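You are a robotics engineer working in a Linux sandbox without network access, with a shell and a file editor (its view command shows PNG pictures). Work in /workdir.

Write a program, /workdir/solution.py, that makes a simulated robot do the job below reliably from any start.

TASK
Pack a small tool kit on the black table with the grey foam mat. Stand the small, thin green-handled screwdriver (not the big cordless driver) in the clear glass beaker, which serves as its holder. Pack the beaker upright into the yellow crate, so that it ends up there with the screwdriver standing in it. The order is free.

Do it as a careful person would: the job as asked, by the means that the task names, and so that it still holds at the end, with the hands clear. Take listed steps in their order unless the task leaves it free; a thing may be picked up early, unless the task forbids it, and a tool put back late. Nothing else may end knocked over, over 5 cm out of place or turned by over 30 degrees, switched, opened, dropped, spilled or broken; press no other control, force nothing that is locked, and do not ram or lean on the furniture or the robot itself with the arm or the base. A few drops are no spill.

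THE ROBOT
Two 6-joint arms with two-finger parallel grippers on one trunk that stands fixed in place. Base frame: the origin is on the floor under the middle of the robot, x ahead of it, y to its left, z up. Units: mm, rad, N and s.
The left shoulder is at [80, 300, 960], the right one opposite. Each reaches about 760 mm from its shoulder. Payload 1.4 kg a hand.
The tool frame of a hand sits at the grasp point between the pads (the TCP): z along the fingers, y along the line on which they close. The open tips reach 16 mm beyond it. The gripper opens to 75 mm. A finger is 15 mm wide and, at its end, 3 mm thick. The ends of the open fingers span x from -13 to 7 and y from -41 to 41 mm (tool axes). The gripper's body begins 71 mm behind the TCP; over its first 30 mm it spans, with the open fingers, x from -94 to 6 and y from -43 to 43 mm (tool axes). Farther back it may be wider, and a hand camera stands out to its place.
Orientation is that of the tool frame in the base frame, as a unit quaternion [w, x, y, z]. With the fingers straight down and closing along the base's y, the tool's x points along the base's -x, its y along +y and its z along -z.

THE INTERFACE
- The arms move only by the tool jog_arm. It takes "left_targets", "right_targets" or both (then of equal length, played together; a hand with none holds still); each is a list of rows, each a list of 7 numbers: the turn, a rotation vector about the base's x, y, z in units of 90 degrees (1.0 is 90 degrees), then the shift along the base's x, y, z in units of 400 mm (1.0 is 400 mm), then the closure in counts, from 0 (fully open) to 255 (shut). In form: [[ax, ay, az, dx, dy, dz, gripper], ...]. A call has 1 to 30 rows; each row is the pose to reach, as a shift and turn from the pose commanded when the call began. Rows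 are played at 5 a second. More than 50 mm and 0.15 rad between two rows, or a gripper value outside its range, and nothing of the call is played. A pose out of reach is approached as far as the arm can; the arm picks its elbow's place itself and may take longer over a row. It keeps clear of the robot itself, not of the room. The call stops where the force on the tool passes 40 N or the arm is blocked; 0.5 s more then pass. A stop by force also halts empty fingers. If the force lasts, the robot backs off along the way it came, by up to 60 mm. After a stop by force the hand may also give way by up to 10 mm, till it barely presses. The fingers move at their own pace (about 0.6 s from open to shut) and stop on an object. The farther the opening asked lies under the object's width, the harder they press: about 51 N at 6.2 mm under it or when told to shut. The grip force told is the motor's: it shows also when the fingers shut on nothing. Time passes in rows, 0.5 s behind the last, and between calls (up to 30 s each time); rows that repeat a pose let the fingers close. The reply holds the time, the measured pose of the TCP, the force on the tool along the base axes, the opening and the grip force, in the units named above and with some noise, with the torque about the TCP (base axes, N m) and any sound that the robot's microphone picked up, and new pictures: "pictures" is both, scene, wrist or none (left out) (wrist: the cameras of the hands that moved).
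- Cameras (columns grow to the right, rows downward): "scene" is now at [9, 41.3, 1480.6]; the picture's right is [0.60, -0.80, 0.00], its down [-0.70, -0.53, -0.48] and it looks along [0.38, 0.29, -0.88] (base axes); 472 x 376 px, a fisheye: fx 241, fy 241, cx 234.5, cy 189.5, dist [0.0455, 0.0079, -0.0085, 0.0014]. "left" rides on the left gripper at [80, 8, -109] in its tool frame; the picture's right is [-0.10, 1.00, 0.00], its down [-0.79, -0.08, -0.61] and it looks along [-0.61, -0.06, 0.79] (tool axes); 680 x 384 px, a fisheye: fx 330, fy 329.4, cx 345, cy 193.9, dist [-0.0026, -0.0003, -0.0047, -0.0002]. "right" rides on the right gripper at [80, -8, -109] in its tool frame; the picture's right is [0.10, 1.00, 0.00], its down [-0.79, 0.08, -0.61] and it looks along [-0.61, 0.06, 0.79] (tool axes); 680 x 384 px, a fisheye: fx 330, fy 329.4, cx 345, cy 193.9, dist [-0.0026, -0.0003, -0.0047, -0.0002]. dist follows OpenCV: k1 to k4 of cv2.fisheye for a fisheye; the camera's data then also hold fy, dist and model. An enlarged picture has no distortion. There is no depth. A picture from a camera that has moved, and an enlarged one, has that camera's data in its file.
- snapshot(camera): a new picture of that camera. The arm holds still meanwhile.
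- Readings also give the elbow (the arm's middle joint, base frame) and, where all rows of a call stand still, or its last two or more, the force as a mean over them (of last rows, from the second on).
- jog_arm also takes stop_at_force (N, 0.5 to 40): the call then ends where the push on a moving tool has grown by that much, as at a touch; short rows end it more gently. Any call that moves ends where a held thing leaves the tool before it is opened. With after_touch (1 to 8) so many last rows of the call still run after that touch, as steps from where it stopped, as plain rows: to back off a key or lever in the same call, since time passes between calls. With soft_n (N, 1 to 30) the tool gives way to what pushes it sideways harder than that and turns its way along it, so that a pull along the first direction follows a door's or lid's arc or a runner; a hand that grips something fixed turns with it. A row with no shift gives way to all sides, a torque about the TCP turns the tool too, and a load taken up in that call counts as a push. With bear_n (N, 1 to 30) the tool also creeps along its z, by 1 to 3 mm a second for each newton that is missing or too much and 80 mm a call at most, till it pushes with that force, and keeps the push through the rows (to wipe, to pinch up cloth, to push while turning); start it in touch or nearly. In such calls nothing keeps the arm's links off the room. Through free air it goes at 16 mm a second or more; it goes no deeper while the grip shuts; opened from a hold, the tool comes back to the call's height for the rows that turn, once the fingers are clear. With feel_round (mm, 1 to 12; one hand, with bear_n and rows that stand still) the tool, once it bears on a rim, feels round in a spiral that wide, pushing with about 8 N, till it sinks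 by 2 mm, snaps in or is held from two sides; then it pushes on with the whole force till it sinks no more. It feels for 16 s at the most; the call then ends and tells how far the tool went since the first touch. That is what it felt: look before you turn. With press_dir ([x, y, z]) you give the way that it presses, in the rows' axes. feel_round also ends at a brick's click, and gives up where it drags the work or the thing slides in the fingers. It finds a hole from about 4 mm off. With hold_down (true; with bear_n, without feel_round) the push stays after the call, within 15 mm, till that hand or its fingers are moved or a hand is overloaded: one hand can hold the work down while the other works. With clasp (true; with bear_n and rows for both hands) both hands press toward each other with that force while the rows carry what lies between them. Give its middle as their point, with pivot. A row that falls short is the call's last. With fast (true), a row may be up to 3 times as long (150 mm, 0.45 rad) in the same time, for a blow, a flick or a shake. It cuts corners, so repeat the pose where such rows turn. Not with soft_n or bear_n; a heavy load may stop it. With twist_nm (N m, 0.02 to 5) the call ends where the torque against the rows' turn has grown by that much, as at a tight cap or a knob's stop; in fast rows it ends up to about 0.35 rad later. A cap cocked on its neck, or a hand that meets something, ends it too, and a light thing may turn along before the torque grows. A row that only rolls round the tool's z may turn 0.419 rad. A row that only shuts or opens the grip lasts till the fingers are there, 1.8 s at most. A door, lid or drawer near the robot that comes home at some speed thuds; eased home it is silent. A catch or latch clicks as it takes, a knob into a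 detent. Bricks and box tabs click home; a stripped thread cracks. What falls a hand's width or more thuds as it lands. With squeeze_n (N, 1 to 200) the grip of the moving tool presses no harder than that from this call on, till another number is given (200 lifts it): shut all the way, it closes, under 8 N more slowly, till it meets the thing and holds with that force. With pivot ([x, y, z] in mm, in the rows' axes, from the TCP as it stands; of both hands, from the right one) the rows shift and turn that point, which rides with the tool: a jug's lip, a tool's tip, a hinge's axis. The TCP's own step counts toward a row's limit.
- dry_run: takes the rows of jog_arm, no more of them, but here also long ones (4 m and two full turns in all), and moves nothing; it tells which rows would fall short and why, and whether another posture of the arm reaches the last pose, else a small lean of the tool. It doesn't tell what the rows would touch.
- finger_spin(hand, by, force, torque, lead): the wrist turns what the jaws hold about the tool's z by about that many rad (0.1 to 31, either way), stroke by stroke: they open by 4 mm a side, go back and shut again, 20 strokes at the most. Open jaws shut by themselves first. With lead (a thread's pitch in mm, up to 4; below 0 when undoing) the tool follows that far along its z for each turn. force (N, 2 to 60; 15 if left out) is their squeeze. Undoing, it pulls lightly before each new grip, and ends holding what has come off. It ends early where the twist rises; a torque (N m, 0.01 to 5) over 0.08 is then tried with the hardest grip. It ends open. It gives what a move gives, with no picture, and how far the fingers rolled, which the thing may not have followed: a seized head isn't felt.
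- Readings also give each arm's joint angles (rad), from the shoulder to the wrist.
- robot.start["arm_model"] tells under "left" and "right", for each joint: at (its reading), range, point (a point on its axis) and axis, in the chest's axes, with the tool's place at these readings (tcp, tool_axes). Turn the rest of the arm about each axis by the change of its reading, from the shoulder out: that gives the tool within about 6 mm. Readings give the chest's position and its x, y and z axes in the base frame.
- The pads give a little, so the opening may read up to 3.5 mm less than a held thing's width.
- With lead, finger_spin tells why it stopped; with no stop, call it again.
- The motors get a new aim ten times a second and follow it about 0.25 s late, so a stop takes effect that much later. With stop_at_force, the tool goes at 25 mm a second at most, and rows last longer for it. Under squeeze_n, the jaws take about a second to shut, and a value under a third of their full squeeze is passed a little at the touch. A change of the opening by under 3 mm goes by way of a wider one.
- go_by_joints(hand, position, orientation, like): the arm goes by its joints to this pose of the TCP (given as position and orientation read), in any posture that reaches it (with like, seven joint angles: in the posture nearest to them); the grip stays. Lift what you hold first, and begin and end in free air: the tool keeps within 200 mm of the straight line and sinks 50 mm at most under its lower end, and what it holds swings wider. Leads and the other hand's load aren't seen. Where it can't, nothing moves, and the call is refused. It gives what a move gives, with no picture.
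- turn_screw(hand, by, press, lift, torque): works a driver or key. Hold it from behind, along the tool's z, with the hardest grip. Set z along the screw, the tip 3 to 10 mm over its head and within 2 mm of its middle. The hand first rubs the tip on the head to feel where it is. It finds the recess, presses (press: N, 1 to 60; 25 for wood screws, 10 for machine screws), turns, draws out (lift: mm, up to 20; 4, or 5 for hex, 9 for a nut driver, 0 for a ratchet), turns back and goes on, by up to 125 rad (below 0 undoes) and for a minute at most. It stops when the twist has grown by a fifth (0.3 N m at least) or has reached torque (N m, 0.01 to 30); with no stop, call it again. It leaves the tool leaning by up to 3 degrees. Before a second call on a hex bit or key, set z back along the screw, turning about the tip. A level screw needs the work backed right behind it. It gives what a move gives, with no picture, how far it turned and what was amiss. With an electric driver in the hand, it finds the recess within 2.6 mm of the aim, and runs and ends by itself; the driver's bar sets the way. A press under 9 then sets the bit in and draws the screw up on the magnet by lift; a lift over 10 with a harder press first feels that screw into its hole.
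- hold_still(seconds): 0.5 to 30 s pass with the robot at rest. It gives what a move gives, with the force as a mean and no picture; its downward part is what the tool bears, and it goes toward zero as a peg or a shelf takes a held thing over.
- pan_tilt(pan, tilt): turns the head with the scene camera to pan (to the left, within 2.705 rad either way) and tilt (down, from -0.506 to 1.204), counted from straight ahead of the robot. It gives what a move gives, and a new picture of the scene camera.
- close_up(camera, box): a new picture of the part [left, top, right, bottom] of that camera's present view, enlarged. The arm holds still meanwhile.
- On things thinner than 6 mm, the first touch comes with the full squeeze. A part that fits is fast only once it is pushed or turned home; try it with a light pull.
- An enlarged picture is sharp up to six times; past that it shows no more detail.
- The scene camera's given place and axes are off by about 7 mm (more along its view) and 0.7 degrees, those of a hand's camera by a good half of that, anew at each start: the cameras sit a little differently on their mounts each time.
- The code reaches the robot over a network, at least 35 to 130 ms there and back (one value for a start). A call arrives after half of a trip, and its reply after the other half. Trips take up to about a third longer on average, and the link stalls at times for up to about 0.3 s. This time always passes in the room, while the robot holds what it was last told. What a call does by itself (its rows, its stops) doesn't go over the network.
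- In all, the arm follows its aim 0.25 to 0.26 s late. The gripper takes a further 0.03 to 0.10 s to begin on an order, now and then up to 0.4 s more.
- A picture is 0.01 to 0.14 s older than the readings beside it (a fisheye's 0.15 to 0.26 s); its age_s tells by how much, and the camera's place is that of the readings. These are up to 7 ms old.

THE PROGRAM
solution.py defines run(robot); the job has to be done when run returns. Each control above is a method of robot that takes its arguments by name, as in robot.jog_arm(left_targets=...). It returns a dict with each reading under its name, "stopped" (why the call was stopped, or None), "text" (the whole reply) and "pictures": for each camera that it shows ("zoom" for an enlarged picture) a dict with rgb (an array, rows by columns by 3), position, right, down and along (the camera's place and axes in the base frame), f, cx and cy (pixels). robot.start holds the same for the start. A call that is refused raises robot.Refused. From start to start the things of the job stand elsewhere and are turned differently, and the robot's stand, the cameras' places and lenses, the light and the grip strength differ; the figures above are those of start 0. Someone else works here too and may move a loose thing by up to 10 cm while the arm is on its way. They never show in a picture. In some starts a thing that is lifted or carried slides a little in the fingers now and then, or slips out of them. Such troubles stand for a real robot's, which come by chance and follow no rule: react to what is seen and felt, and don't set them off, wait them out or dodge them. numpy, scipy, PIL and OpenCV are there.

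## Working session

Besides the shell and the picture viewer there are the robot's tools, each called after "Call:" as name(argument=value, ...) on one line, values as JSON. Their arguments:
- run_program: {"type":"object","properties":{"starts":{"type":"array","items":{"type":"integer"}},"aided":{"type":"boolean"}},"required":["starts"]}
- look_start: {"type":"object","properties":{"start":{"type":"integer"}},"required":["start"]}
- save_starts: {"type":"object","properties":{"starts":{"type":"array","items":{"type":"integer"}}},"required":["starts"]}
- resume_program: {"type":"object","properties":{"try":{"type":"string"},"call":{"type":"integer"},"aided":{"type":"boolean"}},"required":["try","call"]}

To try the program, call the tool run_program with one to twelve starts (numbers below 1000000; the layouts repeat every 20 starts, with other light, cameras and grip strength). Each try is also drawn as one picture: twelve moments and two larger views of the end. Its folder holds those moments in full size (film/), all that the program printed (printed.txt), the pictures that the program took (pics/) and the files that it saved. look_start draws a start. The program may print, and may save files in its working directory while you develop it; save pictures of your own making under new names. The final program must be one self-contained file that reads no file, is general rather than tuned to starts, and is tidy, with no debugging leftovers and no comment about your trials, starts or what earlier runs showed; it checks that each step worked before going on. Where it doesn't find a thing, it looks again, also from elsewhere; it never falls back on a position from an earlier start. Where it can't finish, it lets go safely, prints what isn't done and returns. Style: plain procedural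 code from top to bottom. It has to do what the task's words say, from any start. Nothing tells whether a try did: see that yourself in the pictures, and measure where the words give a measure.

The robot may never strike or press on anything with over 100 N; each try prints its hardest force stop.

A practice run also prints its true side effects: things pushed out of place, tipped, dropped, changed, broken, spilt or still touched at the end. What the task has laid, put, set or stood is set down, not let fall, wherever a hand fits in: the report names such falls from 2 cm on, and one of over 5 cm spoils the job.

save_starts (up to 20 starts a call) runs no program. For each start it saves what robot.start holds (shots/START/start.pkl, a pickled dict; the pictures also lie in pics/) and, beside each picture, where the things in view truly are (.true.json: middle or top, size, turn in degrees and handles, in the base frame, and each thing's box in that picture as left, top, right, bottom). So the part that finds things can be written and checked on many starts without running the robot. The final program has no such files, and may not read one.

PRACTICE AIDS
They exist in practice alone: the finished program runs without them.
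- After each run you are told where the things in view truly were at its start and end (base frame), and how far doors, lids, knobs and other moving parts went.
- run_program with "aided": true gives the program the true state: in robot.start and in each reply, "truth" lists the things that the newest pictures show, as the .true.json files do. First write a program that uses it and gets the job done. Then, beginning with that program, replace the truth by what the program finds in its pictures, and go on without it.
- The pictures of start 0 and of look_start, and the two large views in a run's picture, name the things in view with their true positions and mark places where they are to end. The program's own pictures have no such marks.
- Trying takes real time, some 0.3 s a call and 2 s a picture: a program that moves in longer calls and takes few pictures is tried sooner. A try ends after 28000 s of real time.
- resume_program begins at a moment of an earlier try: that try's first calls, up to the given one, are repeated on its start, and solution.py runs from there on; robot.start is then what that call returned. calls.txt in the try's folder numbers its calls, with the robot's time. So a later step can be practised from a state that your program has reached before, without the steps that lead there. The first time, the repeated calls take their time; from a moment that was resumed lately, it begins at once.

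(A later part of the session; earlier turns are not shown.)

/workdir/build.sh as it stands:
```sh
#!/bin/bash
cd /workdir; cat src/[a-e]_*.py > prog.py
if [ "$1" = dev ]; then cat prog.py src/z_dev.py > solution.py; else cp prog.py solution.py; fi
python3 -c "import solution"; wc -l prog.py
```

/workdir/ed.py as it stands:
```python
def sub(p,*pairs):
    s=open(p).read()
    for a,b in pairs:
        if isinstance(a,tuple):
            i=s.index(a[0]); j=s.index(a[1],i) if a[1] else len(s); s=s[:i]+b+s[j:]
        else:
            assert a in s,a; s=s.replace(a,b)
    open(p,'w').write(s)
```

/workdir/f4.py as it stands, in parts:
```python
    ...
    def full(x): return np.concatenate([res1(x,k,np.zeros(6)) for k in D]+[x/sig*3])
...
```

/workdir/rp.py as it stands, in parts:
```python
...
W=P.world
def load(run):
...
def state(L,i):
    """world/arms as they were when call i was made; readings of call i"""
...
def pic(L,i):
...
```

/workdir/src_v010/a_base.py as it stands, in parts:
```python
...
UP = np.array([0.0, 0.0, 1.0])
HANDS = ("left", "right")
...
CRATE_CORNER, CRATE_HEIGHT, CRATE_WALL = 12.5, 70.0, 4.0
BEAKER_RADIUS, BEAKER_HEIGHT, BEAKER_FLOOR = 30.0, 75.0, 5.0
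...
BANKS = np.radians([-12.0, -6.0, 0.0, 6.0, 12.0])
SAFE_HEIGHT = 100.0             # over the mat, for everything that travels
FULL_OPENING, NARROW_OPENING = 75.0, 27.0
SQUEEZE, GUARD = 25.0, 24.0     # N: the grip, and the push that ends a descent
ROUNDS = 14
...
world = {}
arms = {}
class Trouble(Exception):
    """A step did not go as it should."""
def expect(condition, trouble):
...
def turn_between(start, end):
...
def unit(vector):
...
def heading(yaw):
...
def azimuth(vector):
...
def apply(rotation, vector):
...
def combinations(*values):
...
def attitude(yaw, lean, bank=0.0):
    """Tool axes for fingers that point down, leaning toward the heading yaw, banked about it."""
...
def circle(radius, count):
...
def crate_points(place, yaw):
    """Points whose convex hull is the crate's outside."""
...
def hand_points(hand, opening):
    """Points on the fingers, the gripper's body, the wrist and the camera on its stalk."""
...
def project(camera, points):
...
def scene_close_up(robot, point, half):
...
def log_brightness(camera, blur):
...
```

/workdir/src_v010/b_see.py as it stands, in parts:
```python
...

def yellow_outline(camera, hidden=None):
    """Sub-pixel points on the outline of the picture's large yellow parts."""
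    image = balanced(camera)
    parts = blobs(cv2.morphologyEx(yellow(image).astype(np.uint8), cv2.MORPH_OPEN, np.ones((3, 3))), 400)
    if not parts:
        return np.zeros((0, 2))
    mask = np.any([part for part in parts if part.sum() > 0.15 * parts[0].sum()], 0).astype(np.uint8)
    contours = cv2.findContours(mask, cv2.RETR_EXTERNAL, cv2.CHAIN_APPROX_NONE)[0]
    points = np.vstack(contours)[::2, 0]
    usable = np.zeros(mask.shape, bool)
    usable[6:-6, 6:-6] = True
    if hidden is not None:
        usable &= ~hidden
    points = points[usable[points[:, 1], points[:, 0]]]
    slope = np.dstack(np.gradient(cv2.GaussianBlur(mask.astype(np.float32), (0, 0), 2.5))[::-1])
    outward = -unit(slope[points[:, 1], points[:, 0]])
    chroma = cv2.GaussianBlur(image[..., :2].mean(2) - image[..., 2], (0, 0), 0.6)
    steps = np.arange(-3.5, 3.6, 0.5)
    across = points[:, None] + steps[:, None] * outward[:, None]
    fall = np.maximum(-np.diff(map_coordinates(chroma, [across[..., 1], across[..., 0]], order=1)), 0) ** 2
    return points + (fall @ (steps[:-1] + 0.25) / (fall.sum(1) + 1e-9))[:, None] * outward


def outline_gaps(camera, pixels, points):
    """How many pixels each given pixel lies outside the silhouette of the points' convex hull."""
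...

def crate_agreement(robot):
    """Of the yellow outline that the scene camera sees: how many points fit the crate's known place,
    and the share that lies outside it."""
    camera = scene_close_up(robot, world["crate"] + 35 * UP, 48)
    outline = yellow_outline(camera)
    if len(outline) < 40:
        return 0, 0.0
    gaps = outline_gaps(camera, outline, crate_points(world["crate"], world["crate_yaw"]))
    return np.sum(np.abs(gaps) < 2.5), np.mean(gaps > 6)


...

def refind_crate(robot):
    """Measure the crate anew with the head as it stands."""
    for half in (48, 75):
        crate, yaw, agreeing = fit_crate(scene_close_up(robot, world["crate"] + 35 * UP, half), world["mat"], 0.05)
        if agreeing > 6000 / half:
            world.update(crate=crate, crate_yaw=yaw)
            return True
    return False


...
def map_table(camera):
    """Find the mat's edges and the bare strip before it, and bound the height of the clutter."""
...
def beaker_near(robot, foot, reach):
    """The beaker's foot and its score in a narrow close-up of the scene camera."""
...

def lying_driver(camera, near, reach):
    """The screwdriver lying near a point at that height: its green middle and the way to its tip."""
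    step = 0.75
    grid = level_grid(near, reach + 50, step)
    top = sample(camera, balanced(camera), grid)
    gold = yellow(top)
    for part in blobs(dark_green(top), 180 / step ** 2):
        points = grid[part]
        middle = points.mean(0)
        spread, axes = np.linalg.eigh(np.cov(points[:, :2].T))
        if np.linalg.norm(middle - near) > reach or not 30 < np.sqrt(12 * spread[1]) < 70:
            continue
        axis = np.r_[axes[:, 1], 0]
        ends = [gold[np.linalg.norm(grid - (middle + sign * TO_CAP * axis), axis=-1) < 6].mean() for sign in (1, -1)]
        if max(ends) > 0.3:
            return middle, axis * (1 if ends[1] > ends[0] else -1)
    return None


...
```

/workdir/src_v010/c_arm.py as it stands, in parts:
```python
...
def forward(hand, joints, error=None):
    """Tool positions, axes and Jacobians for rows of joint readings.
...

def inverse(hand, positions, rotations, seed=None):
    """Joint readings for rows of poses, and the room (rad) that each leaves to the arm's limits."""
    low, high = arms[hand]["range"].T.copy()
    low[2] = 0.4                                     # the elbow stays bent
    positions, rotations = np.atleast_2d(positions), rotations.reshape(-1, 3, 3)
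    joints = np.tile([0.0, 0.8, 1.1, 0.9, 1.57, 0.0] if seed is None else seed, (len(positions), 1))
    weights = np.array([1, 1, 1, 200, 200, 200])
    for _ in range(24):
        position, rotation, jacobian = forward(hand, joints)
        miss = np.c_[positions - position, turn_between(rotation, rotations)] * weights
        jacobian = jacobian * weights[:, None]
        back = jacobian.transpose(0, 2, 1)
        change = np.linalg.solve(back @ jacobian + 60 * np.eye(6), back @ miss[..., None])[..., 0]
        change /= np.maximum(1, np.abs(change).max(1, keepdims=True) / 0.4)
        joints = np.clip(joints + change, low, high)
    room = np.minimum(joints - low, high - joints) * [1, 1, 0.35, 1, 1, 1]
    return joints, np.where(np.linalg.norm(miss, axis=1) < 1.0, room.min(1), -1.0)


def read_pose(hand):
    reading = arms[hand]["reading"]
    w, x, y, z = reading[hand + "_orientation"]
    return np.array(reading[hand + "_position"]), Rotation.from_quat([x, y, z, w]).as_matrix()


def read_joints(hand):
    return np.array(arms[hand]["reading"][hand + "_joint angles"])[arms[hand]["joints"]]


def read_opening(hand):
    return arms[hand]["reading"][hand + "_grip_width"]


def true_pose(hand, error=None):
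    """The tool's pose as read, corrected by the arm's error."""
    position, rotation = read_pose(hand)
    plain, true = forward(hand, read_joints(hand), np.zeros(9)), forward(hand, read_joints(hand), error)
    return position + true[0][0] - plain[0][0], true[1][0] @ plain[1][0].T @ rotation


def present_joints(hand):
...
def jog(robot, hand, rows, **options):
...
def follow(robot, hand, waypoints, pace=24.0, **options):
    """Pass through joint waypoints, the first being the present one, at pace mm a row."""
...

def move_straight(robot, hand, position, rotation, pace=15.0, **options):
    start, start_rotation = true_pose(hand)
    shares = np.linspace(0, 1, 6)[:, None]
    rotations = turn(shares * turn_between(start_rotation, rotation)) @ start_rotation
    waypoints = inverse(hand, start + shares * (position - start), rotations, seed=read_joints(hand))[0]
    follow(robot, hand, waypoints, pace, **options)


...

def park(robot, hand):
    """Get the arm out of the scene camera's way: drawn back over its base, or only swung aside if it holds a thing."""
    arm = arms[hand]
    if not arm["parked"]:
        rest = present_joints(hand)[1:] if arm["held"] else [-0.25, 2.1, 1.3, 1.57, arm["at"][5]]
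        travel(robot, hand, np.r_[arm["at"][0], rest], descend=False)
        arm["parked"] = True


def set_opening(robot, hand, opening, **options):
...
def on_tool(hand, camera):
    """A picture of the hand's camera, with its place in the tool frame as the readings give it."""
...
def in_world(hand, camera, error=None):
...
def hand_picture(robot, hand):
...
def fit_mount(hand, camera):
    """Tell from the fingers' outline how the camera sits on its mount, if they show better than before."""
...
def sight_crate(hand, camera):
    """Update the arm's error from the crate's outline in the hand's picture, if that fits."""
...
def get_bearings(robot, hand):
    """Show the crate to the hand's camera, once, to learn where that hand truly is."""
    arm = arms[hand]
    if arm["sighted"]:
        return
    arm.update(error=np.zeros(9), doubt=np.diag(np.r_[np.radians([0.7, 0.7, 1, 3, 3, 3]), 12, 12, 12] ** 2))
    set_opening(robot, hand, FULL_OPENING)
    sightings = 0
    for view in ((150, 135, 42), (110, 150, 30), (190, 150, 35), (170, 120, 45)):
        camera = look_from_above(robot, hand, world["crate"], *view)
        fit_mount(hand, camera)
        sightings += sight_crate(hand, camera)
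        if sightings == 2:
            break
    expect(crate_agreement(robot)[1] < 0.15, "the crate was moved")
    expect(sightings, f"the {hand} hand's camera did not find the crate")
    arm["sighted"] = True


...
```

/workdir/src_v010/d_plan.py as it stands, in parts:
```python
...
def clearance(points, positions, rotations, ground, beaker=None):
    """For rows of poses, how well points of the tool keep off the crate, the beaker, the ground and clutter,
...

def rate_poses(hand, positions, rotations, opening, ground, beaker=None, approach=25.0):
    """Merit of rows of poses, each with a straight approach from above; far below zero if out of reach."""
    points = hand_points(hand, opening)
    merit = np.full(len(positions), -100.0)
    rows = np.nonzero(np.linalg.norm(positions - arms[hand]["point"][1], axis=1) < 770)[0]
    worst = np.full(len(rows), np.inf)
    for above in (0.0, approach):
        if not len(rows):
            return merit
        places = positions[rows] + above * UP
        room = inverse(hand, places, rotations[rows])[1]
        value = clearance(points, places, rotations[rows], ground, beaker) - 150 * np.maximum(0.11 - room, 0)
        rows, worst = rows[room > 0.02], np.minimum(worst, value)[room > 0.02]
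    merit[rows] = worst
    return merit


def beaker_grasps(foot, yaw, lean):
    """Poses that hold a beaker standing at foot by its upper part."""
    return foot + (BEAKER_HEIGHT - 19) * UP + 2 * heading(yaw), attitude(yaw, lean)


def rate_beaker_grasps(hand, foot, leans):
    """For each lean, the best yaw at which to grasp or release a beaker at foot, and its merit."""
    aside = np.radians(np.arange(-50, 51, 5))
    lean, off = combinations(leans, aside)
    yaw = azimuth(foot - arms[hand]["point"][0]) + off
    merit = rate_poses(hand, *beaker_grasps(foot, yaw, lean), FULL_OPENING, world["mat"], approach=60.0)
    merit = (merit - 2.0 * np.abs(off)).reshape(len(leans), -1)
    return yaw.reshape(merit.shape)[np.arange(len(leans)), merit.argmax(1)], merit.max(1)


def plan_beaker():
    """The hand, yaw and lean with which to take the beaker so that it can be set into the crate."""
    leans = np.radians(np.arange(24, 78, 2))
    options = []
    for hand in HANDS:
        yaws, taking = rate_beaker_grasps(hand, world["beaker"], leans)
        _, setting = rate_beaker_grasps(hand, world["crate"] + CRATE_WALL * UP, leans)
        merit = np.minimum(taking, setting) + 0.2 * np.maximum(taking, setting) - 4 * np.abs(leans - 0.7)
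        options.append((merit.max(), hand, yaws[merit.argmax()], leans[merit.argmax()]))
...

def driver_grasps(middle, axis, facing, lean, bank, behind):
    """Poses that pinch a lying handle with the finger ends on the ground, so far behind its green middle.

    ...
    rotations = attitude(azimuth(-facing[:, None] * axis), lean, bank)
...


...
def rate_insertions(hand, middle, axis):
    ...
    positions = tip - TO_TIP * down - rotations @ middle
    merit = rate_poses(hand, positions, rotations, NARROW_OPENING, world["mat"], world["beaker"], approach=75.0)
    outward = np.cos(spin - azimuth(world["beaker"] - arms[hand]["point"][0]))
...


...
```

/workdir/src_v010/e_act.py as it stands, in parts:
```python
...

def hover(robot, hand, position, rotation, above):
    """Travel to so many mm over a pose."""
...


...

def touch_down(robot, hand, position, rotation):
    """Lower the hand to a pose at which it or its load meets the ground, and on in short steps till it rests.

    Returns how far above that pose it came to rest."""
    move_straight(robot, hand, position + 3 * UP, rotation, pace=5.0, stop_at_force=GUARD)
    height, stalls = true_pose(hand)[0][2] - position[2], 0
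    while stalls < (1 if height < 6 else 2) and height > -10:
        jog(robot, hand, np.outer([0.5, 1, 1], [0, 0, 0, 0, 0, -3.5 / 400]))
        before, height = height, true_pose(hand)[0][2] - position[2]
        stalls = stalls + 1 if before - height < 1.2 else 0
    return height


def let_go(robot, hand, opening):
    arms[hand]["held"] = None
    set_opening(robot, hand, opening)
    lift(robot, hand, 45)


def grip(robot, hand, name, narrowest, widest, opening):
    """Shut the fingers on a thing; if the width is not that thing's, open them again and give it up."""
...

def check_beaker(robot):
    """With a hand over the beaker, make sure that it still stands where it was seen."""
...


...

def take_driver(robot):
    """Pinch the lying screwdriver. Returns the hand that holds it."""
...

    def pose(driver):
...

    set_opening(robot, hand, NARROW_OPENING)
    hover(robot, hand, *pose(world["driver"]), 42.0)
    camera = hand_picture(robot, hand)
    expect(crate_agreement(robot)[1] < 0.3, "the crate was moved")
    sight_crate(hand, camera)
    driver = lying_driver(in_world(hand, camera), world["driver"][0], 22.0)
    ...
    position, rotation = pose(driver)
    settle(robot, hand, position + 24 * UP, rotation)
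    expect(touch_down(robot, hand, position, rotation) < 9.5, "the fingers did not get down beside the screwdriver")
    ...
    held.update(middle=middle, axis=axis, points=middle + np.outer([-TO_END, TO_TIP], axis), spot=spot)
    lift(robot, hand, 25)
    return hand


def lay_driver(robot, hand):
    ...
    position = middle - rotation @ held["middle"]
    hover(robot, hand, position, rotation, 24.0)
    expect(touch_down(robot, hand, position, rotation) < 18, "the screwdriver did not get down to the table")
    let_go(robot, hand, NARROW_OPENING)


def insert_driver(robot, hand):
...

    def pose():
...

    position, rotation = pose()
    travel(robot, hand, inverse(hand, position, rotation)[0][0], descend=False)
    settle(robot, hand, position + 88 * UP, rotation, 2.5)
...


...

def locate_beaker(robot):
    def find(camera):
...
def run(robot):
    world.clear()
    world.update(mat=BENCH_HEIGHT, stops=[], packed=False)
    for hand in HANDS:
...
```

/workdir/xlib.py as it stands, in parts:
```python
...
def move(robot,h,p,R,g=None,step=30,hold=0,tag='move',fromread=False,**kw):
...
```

```bash
cd /workdir && python3 - <<'E'
from ed import sub
sub('src/a_base.py',
 ("SAFE_HEIGHT = 100.0             # over the mat, for everything that travels",
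  "BEAKER_GRIPS = (19.0, 25.0, 31.0)               # how far under its rim the beaker may be held\nSAFE_HEIGHT = 110.0             # over the mat, for everything that travels"),
 ("SQUEEZE, GUARD = 25.0, 24.0","SQUEEZE, GUARD = 32.0, 24.0"))
sub('src/b_see.py',
 ('def yellow_outline(camera, hidden=None):\n    """Sub-pixel points on the outline of the picture\'s large yellow parts."""',
  'def yellow_outline(camera, hidden=None, least=400):\n    """Sub-pixel points on the outline of the picture\'s yellow parts of at least so many pixels."""'),
 ("np.ones((3, 3))), 400)","np.ones((3, 3))), least)"),
 (("def crate_agreement","def refind_crate"),'''def check_crate(robot):
    """Make sure that what the scene camera sees of the crate lies where the crate was measured."""
    camera = scene_close_up(robot, world["crate"] + 35 * UP, 48)
    outline = yellow_outline(camera, least=1500)
    if len(outline) > 60:
        gaps = outline_gaps(camera, outline, crate_points(world["crate"], world["crate_yaw"]))
        expect(np.mean(gaps > 6) < 0.2, "the crate was moved")


'''),
 ("def lying_driver(",'''def beaker_outlined(camera, foot):
    """How well the edges in a near picture follow the rim and the walls of a beaker within 8 mm of foot."""
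    sight = (camera["position"] - foot) * [1, 1, 0]
    graze = azimuth(sight) + np.array([1, -1]) * np.arccos(BEAKER_RADIUS / max(np.linalg.norm(sight), 40))
    rim = circle(BEAKER_RADIUS - 1, 48)
    walls = ((BEAKER_RADIUS - 1) * heading(graze)[:, None] + np.linspace(12, 72, 16)[:, None] * UP).reshape(-1, 3)
    shifts = np.stack(combinations(np.arange(-8, 9), np.arange(-8, 9), np.arange(-4, 5)), -1)
    points = foot + np.vstack([rim + BEAKER_HEIGHT * UP, walls]) + shifts[:, None]
    pixels = project(camera, points)
    ways = project(camera, points + 0.1 * np.vstack([np.cross(UP, unit(rim)), np.tile(UP, (32, 1))])) - pixels
    down, right = np.gradient(log_brightness(camera, 0.7))
    total, cosine, sine = (cv2.remap(cv2.GaussianBlur(part, (0, 0), 1.2), pixels.astype(np.float32), None, cv2.INTER_LINEAR)
                           for part in (down ** 2 + right ** 2, down ** 2 - right ** 2, -2 * down * right))
    aligned = (cosine * np.cos(2 * azimuth(ways)) + sine * np.sin(2 * azimuth(ways))) / (total + 3e-4)
    parts = zip((0.6, 0.2, 0.2), (30, 5, 5), np.split(aligned, [48, 64], 1), np.split(total > 0, [48, 64], 1))
    return sum(weight * part.sum(1) / np.maximum(seen.sum(1), least) for weight, least, part, seen in parts).max()


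def lying_driver('''))
sub('src/c_arm.py',
 (("def inverse(","def read_pose"),'''def inverse(hand, positions, rotations, seed=None):
    """Joint readings for rows of poses, and the room (rad) that each leaves to the arm's limits.

    For a pose that is out of reach, the room is the miss in mm, counted negative."""
    low, high = arms[hand]["range"].T.copy()
    low[2] = 0.2                                     # the elbow stays bent
    positions, rotations = np.atleast_2d(positions), rotations.reshape(-1, 3, 3)
    joints = np.tile([0.0, 0.8, 1.1, 0.9, 1.57, 0.0] if seed is None else seed, (len(positions), 1))
    weights = np.array([1, 1, 1, 200, 200, 200])
    for _ in range(24):
        position, rotation, jacobian = forward(hand, joints)
        miss = np.c_[positions - position, turn_between(rotation, rotations)] * weights
        back = (jacobian * weights[:, None]).transpose(0, 2, 1)
        pull = apply(back, miss)
        back[((joints <= low) & (pull < 0)) | ((joints >= high) & (pull > 0))] = 0
        change = np.linalg.solve(back @ back.transpose(0, 2, 1) + 60 * np.eye(6), back @ miss[..., None])[..., 0]
        change /= np.maximum(1, np.abs(change).max(1, keepdims=True) / 0.4)
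        joints = np.clip(joints + change, low, high)
    room, miss = np.minimum(joints - low, high - joints), np.linalg.norm(miss, axis=1)
    room[:, 2] = 0.35 * (room[:, 2] - 0.2)
    return joints, np.where(miss < 1.0, room.min(1), -miss)


def lifted(hand, joints, by):
    """Rows of joint readings with the tool raised by about so many mm, by the shoulder alone."""
    joints = np.array(joints, float, ndmin=2)
    joints[:, 1] += by / forward(hand, joints)[2][:, 2, 1]
    return joints


def raised(hand, joints):
    """Rows of joint readings, lifted till hand and load are at the safe height."""
    points, held = hand_points(hand, FULL_OPENING), arms[hand]["held"]
    if held:
        points = np.vstack([points, held["points"]])
    for _ in range(5):
        positions, rotations, _ = forward(hand, joints)
        lowest = positions[:, 2] + (rotations[:, 2] @ points.T).min(1)
        joints = lifted(hand, joints, np.clip(world["mat"] + SAFE_HEIGHT - lowest, 0, 45))
    return joints


def posture(hand, position, rotation, above=0.0):
    """The joint readings for a pose, lifted by so many mm."""
    joints, room = inverse(hand, position, rotation)
    expect(room[0] > -8, f"a place is out of the {hand} arm's reach")
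    return lifted(hand, joints, above)[0]


'''),
 (("def move_straight(","def park("),'''def move(robot, hand, goal, pace=15.0, **options):
    follow(robot, hand, [present_joints(hand), goal], pace, **options)


def lower(robot, hand, goal):
    """Move slowly, and no farther than to a firm touch."""
    move(robot, hand, goal, pace=5.0, stop_at_force=GUARD)


def lift(robot, hand, by):
    move(robot, hand, lifted(hand, present_joints(hand), by)[0])


def settle(robot, hand, goal, within=1.5):
    """Move to the goal and take up what the soft joints leave over, most closely between the fingers."""
    (position,), (rotation,), _ = forward(hand, goal)
    for _ in range(5):
        now, now_rotation = true_pose(hand)
        miss = position - now
        if abs(miss @ rotation[:, 1]) < within and np.hypot(*miss[:2]) < 2.5 * within and abs(miss[2]) < 7 \\
                and np.linalg.norm(turn_between(now_rotation, rotation)) < 0.04:
            break
        move(robot, hand, goal)


def travel(robot, hand, goal):
    """Rise to the safe height and go to the goal, or to that height over it."""
    start = present_joints(hand)
    if start[1] - raised(hand, start)[0, 1] > 0.04:
        move(robot, hand, raised(hand, start)[0])
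        start = present_joints(hand)
    follow(robot, hand, [start, *raised(hand, np.linspace(start, goal, 12))])


def hover(robot, hand, goal):
    """Travel to the safe height over the goal and come to rest there."""
    travel(robot, hand, goal)
    settle(robot, hand, raised(hand, goal)[0], 3.0)


'''),
 ("travel(robot, hand, np.r_[arm[\"at\"][0], rest], descend=False)","travel(robot, hand, np.r_[arm[\"at\"][0], rest])"),
 ("""    expect(crate_agreement(robot)[1] < 0.15, "the crate was moved")\n""","    check_crate(robot)\n"))
sub('src/d_plan.py',
 (("def rate_poses(","def driver_grasps"),'''def rate_poses(hand, positions, rotations, opening, ground, beaker=None, approach=25.0):
    """Merit of rows of poses, each with its approach from above; far below zero if out of reach."""
    merit = np.full(len(positions), -100.0)
    rows = np.nonzero(np.linalg.norm(positions - arms[hand]["point"][1], axis=1) < 770)[0]
    if len(rows):
        joints, room = inverse(hand, positions[rows], rotations[rows])
        rows, joints, room = rows[room > 0.02], joints[room > 0.02], room[room > 0.02]
    if len(rows):
        points = hand_points(hand, opening)
        gaps = [clearance(points, *forward(hand, lifted(hand, joints, above))[:2], ground, beaker)
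                for above in (0.0, approach)]
        merit[rows] = np.minimum(*gaps) - 150 * np.maximum(0.11 - room, 0)
    return merit


def beaker_grasps(foot, yaw, lean, depth):
    """Poses that hold a beaker standing at foot, so far under its rim."""
    return foot + (BEAKER_HEIGHT - depth) * UP + 2 * heading(yaw), attitude(yaw, lean)


def rate_beaker_grasps(hand, foot, leans, depth):
    """For each lean, the best yaw at which to grasp or release a beaker at foot, and its merit."""
    lean, off = combinations(leans, np.radians(np.arange(-50, 51, 5)))
    yaw = azimuth(foot - arms[hand]["point"][0]) + off
    merit = rate_poses(hand, *beaker_grasps(foot, yaw, lean, depth), FULL_OPENING, world["mat"], approach=30.0)
    merit = (merit - 2.0 * np.abs(off)).reshape(len(leans), -1)
    return yaw.reshape(merit.shape)[np.arange(len(leans)), merit.argmax(1)], merit.max(1)


def plan_beaker():
    """The hand and the grasp (yaw, lean, depth) with which to take the beaker so that it can be set into the crate."""
    leans = np.radians(np.arange(24, 78, 2))
    options = []
    for hand in HANDS:
        for depth in BEAKER_GRIPS:
            yaws, taking = rate_beaker_grasps(hand, world["beaker"], leans, depth)
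            _, setting = rate_beaker_grasps(hand, world["crate"] + CRATE_WALL * UP, leans, depth)
            merit = np.minimum(taking, setting) + 0.2 * np.maximum(taking, setting) - 4 * np.abs(leans - 0.7)
            best = merit.argmax()
            options.append((merit[best] + 0.3 * (depth - 25), hand, (yaws[best], leans[best], depth)))
    merit, hand, grasp = max(options)
    expect(merit > -10, "the beaker is out of reach")
    return hand, grasp


'''),
 ("world[\"beaker\"], approach=75.0)","world[\"beaker\"], approach=40.0)"))
sub('src/e_act.py',
 (("def hover(","def let_go"),'''def touch_down(robot, hand, position, rotation):
    """Lower the hand to a pose at which it or its load meets the ground, and on in short steps till it rests.

    Returns how far above that pose it came to rest."""
    lower(robot, hand, posture(hand, position, rotation, 3.0))
    height, stalls = true_pose(hand)[0][2] - position[2], 0
    while stalls < (1 if height < 6 else 2) and height > -10:
        jog(robot, hand, np.outer([0.5, 1, 1], [0, 0, 0, 0, 0, -3.5 / 400]))
        before, height = height, true_pose(hand)[0][2] - position[2]
        stalls = stalls + 1 if before - height < 1.2 else 0
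    return height


'''),
 ("    lift(robot, hand, 45)","    lift(robot, hand, 60)"),
 (("def check_beaker(","def take_driver"),'''def check_beaker(robot, hand, camera):
    """With a hand over the beaker, make sure by the scene camera or that hand's picture that it is still there."""
    foot, score = beaker_near(robot, world["beaker"], 7)
    if score > 0.4:
        world["beaker"] = foot
    expect(score > 0.25 or beaker_outlined(in_world(hand, camera), world["beaker"]) > 0.5, "the beaker was moved")


def take_beaker(robot):
    """Grasp the beaker by its upper part. Returns the hand that holds it."""
    hand = None
    while hand is None or not arms[hand]["sighted"]:
        if hand:
            get_bearings(robot, hand)
        hand, grasp = plan_beaker()

    def goal(above):
        return posture(hand, *beaker_grasps(world["beaker"], *grasp), above)

    set_opening(robot, hand, FULL_OPENING)
    hover(robot, hand, goal(0))
    move(robot, hand, goal(grasp[2] + 32))
    camera = hand_picture(robot, hand)
    fit_mount(hand, camera)
    check_crate(robot)
    sight_crate(hand, camera)
    check_beaker(robot, hand, camera)
    settle(robot, hand, goal(grasp[2] + 26))
    lower(robot, hand, goal(0))
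    expect(true_pose(hand)[0][2] < world["beaker"][2] + BEAKER_HEIGHT - 5, "a finger met the beaker's rim")
    settle(robot, hand, goal(0), 2.5)
    held = grip(robot, hand, "beaker", 52, 64, FULL_OPENING)
    position, rotation = true_pose(hand)
    foot = rotation.T @ (world["beaker"] - position) * [1, 0, 1]
    held.update(foot=foot, points=foot + circle(BEAKER_RADIUS, 12) @ rotation, depth=grasp[2],
                lean=np.arctan2(-rotation[2, 0], -rotation[2, 2]))
    lift(robot, hand, 30)
    return hand


def set_beaker(robot, hand):
    """Set the held beaker down in the middle of the crate."""
    held, floor = arms[hand]["held"], world["crate"] + CRATE_WALL * UP
    yaws, merits = rate_beaker_grasps(hand, floor, np.array([held["lean"]]), held["depth"])
    if merits[0] < -14:
        put_back(robot, hand)
        raise Trouble("the crate is out of reach with this grasp")
    rotation = attitude(yaws[0], held["lean"])
    position = floor - rotation @ held["foot"]
    hover(robot, hand, posture(hand, position, rotation))
    check_crate(robot)
    lower(robot, hand, posture(hand, position, rotation, 30.0))
    expect(touch_down(robot, hand, position, rotation) < 45, "the beaker did not go into the crate")
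    let_go(robot, hand, FULL_OPENING)


'''),
 ('''    hover(robot, hand, *pose(world["driver"]), 42.0)
    camera = hand_picture(robot, hand)
    expect(crate_agreement(robot)[1] < 0.3, "the crate was moved")
''','''    hover(robot, hand, posture(hand, *pose(world["driver"])))
    check_crate(robot)
    move(robot, hand, posture(hand, *pose(world["driver"]), 42.0))
    camera = hand_picture(robot, hand)
'''),
 ("settle(robot, hand, position + 24 * UP, rotation)","settle(robot, hand, posture(hand, position, rotation, 24.0))"),
 ("    lift(robot, hand, 25)\n    return hand","    lift(robot, hand, 30)\n    return hand"),
 ('''    hover(robot, hand, position, rotation, 24.0)
    expect(touch_down(robot, hand, position, rotation) < 18''','''    hover(robot, hand, posture(hand, position, rotation))
    move(robot, hand, posture(hand, position, rotation, 30.0))
    expect(touch_down(robot, hand, position, rotation) < 25'''),
 (("    position, rotation = pose()\n    travel(","def locate_beaker"),'''    hover(robot, hand, posture(hand, *pose()))
    camera = hand_picture(robot, hand)
    check_crate(robot)
    sight_crate(hand, camera)
    check_beaker(robot, hand, camera)
    position, rotation = pose()
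    settle(robot, hand, posture(hand, position, rotation, 95.0), 2.5)
    lower(robot, hand, posture(hand, position, rotation, 25.0))
    sight_crate(hand, hand_picture(robot, hand))
    lower(robot, hand, posture(hand, position, rotation))
    expect(true_pose(hand)[0][2] - position[2] < 25, "the screwdriver did not go into the beaker")
    let_go(robot, hand, NARROW_OPENING)


def put_back(robot, hand):
    """Set what the hand holds down where it was taken."""
    held = arms[hand]["held"]
    hover(robot, hand, posture(hand, *held["origin"]))
    touch_down(robot, hand, *held["origin"])
    let_go(robot, hand, held["opening"])


'''))
sub('src/z_dev.py',("crate_agreement","check_crate beaker_outlined hover"))
E
./build.sh dev
cat > p1.py <<'E'
# planner on recorded worlds
from rp import *
from prog import *
import time
for f in sorted(glob.glob('runs/010_*')):
    L=load(f[5:])
    i=next(i for i,e in enumerate(L) if 'take_beaker' in e[1] and 'get_bearings' not in e[1])
    state(L,i); j=max(j for j in range(i) if L[j][0]=='close_up' and L[j][1][-1]=='work'); map_table(pic(L,j))
    t=time.time(); h,g=plan_beaker(); t=time.time()-t
    s=f"{f[5:]} {h} {np.degrees(g[:2])} {g[2]} t={t:.1f}"
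    for d in BEAKER_GRIPS:
        leans=np.radians(np.arange(24,78,2))
        a=rate_beaker_grasps(h,W['beaker'],leans,d)[1]; b=rate_beaker_grasps(h,W['crate']+4*UP,leans,d)[1]; k=np.minimum(a,b).argmax()
        s+=f" | {d}: {np.degrees(leans[k]):.0f} {a[k]:.1f} {b[k]:.1f}"
    print(s)
    # crate checks
    out=[]
    for i,e in enumerate(L):
        if e[0]=='close_up' and e[1][-1]=='crate_agreement':
            state(L,i); c=pic(L,i); o=yellow_outline(c,least=1500)
            out.append(f"{len(o)}:{np.mean(outline_gaps(c,o,crate_points(W['crate'],W['crate_yaw']))>6) if len(o) else 0:.2f}")
    print('    ',*out)
for f in sorted(glob.glob('runs/0[01][09]_*')):
    L=load(f[5:]); s=f[5:]
    for i,e in list(enumerate(L)):
        if e[0]=='snapshot' and e[1][-1] in('take_beaker','insert_driver'):
            state(L,i); h=e[2]['camera']; P.arms[h].update({k:L[i+1][5][h][k] for k in('error','mount')}); cam=in_world(h,on_tool(h,pic(L,i)))
            s+=f" {e[1][-1][:3]} {beaker_outlined(cam,W['beaker']):.2f}"
    print(s)
E
python3 p1.py
```

```text
1259 prog.py
010_start0 left [-26.4  44. ] 19.0 t=0.7 | 19.0: 44 12.0 9.9 | 25.0: 44 12.2 6.6 | 31.0: 42 4.0 3.7
     420:0.00 265:0.00 568:0.04 368:0.06 0:0.00 0:0.00 0:0.00 0:0.00
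010_start10 left [-41.4  46. ] 31.0 t=0.7 | 19.0: 66 3.3 3.7 | 25.0: 60 1.5 2.1 | 31.0: 46 0.3 3.9
     438:0.00 278:0.00 284:0.00 274:0.00 266:0.00
010_start11 left [-75.2  64. ] 19.0 t=0.8 | 19.0: 64 5.7 4.2 | 25.0: 64 1.8 0.8 | 31.0: 54 0.3 0.8
     311:0.00 355:0.00 355:0.00 318:0.31
010_start13 left [-2.5 54. ] 19.0 t=0.7 | 19.0: 54 7.7 7.4 | 25.0: 54 4.4 3.9 | 31.0: 50 0.5 2.4
     440:0.00 176:0.00 569:0.00 355:0.00 0:0.00
010_start3 left [-57.4  48. ] 19.0 t=0.7 | 19.0: 50 8.6 8.5 | 25.0: 50 5.9 5.4 | 31.0: 50 3.2 2.5
     442:0.00 143:0.00 540:0.00 357:0.00 0:0.00 0:0.00 0:0.00 0:0.00
010_start5 left [-69.2  62. ] 19.0 t=0.7 | 19.0: 62 4.2 4.8 | 25.0: 60 0.6 1.9 | 31.0: 56 0.4 0.7
     312:0.00 378:0.00 381:0.00 404:0.00 528:0.00 356:0.00 0:0.00 0:0.00 0:0.00 90:0.00
010_start6 left [-41.7  48. ] 19.0 t=0.7 | 19.0: 48 10.2 8.6 | 25.0: 48 6.5 5.7 | 31.0: 48 3.7 3.2
     444:0.00 362:0.00 530:0.00 355:0.00 0:0.00 0:0.00 0:0.00 0:0.00
010_start8 left [-51.3  52. ] 19.0 t=0.6 | 19.0: 62 4.3 4.9 | 25.0: 60 1.7 2.0 | 31.0: 56 0.4 0.8
     307:0.00 386:0.00 403:0.00 224:0.00 452:0.35 495:0.00
009_start1 ins 0.24 ins 0.45 ins 0.43 ins 0.53
009_start13
009_start18 ins 0.50 ins 0.58 ins 0.37 ins 0.58
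009_start4 ins 0.34 ins 0.67 ins 0.34 ins 0.61
009_start7 ins 0.35 ins 0.55 ins 0.38 ins 0.68
009_start9 ins 0.33 ins 0.64 ins 0.35 ins 0.73
010_start0 tak 0.69
010_start10 tak 0.67 tak 0.72 tak 0.63 tak 0.66
010_start11 tak 0.34 tak 0.69
010_start13 tak 0.67 ins 0.31 ins 0.52
010_start3 tak 0.71
010_start5 tak 0.38 tak 0.79 ins 0.25 ins 0.64
010_start6 tak 0.76
010_start8 tak 0.29 tak 0.69
```

```bash
cd /workdir && for f in runs/009_* runs/010_*; do echo -n "$f: "; awk '/insert_driver\(/{n=1} /take_beaker\(|pack_beaker\(/{m=1} /work\(/{n=0;m=0} (n||m)&&/beaker_near/{printf "%s ", (n?"I":"T") substr($NF,length($NF)-5)}' $f/trace.txt; echo; done; grep -h sight_crate runs/010_start{5,13}/trace.txt | cut -c1-150
```

```text
runs/009_start1: 
runs/009_start13: 
runs/009_start18: 
runs/009_start4: 
runs/009_start7: 
runs/009_start9: 
runs/010_start0: T,0.74) 
runs/010_start10: T-0.07) T-0.09) T-0.06) T-0.06) 
runs/010_start11: T-0.03) T,0.56) 
runs/010_start13: T,0.45) I,0.79) 
runs/010_start3: T,0.34) 
runs/010_start5: T-0.02) T,0.62) I,0.82) 
runs/010_start6: T,0.58) 
runs/010_start8: T,0.01) T,0.61) 
  17.8       sight_crate(right,{..}) => True err [ 0.1 -0.3 -0.3 -2.2  0.2 -1.1] [-14.5  -5.5  -1. ] tcp [-7.5 -0.5  8.8]
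  20.7       sight_crate(right,{..}) => True err [ 0.1 -0.2 -0.2 -2.6  0.  -1. ] [-15.4  -5.3  -1. ] tcp [-7.2  1.2  5.7]
  27.3       sight_crate(left,{..}) => True err [0.  0.2 0.2 2.8 0.5 0.1] [ 4.6 -3.6  2.4] tcp [-5.2  1.4 -6.4]
  30.2       sight_crate(left,{..}) => True err [0.1 0.2 0.2 2.8 0.6 0.3] [ 4.3 -4.1  2.2] tcp [-6.   0.2 -5.2]
  35.9     sight_crate(left,{..}) => True err [-0.2  0.6  0.1  2.9  0.8 -0.2] [ 2.7 -5.3  2.6] tcp [ -1.1   0.6 -12.7]
  59.8     sight_crate(left,{..}) => True err [-0.2  0.6  0.1  2.7  0.6 -0.1] [ 2.6 -5.5  2.9] tcp [ -2.    2.  -12.5]
 100.2     sight_crate(left,{..}) => True err [-0.1  0.5  0.1  2.8  0.4 -0.1] [ 3.8 -4.8  3.2] tcp [-6.4 -2.1 -8.7]
 182.2     sight_crate(left,{..}) => True err [-0.2  0.2 -0.3  3.2  0.5  0.4] [ 6.8 -4.2 -0.9] tcp [-0.2  3.4  1.7]
 201.4     sight_crate(left,{..}) => True err [-0.1  0.2 -0.4  3.7 -0.2  0.2] [ 7.5 -4.6 -0.5] tcp [ -2.2  -1.2 -10.4]
 212.0     sight_crate(left,{..}) => False err [-0.1  0.2 -0.4  3.7 -0.2  0.2] [ 7.5 -4.6 -0.5] tcp [-3.4 -0.7 -9.1]
  16.8       sight_crate(left,{..}) => True err [-0.   0.   0.4  0.3  0.3  0. ] [-11.5   2.9 -11.4] tcp [-13.7   4.5 -14.6]
  19.9       sight_crate(left,{..}) => True err [-0.1  0.3  0.6 -0.4  0.1 -0. ] [-12.3   3.3  -9.6] tcp [-12.1   4.1 -15.3]
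  25.2     sight_crate(left,{..}) => True err [ 0.1  0.6  0.5 -0.4  0.1 -0. ] [-13.4   4.2  -9.2] tcp [-13.2   3.5 -18.4]
  73.2     sight_crate(left,{..}) => True err [-0.2  0.6  0.6 -0.7 -0.3  0.1] [-12.9   3.8  -8.9] tcp [-12.2   4.5 -17.5]
 114.1     sight_crate(left,{..}) => False err [-0.2  0.6  0.6 -0.7 -0.3  0.1] [-12.9   3.8  -8.9] tcp [-13.4   4.7 -16.5]
 131.6     sight_crate(left,{..}) => True err [ 0.1  0.7  0.7 -0.3 -0.7 -0.4] [-12.9   4.7  -6.4] tcp [-12.6   1.7 -16.5]
 138.2     sight_crate(left,{..}) => False err [ 0.1  0.7  0.7 -0.3 -0.7 -0.4] [-12.9   4.7  -6.4] tcp [-14.2   2.3 -16.8]
```

```bash
cd /workdir && python3 - <<'E'
from ed import sub
sub('src/e_act.py',
 (("def check_beaker(","def take_beaker"),'''def check_beaker(robot, hand, camera):
    """With a hand over the beaker, make sure by the scene camera or that hand's picture that it is still there.

    If it was found again just where it had seemed to be missing, it is merely hidden from this pose."""
    foot, score = beaker_near(robot, world["beaker"], 7)
    if score > 0.4:
        world["beaker"] = foot
    if score < 0.25 and beaker_outlined(in_world(hand, camera), world["beaker"]) < 0.5:
        missed, world["missed"] = world["missed"], world["beaker"]
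        expect(np.linalg.norm(world["beaker"] - missed) < 5, "the beaker was moved")


'''),
 ("stops=[], packed=False)","stops=[], missed=np.zeros(3), packed=False)"))
E
./build.sh dev
```

```text
1263 prog.py
```

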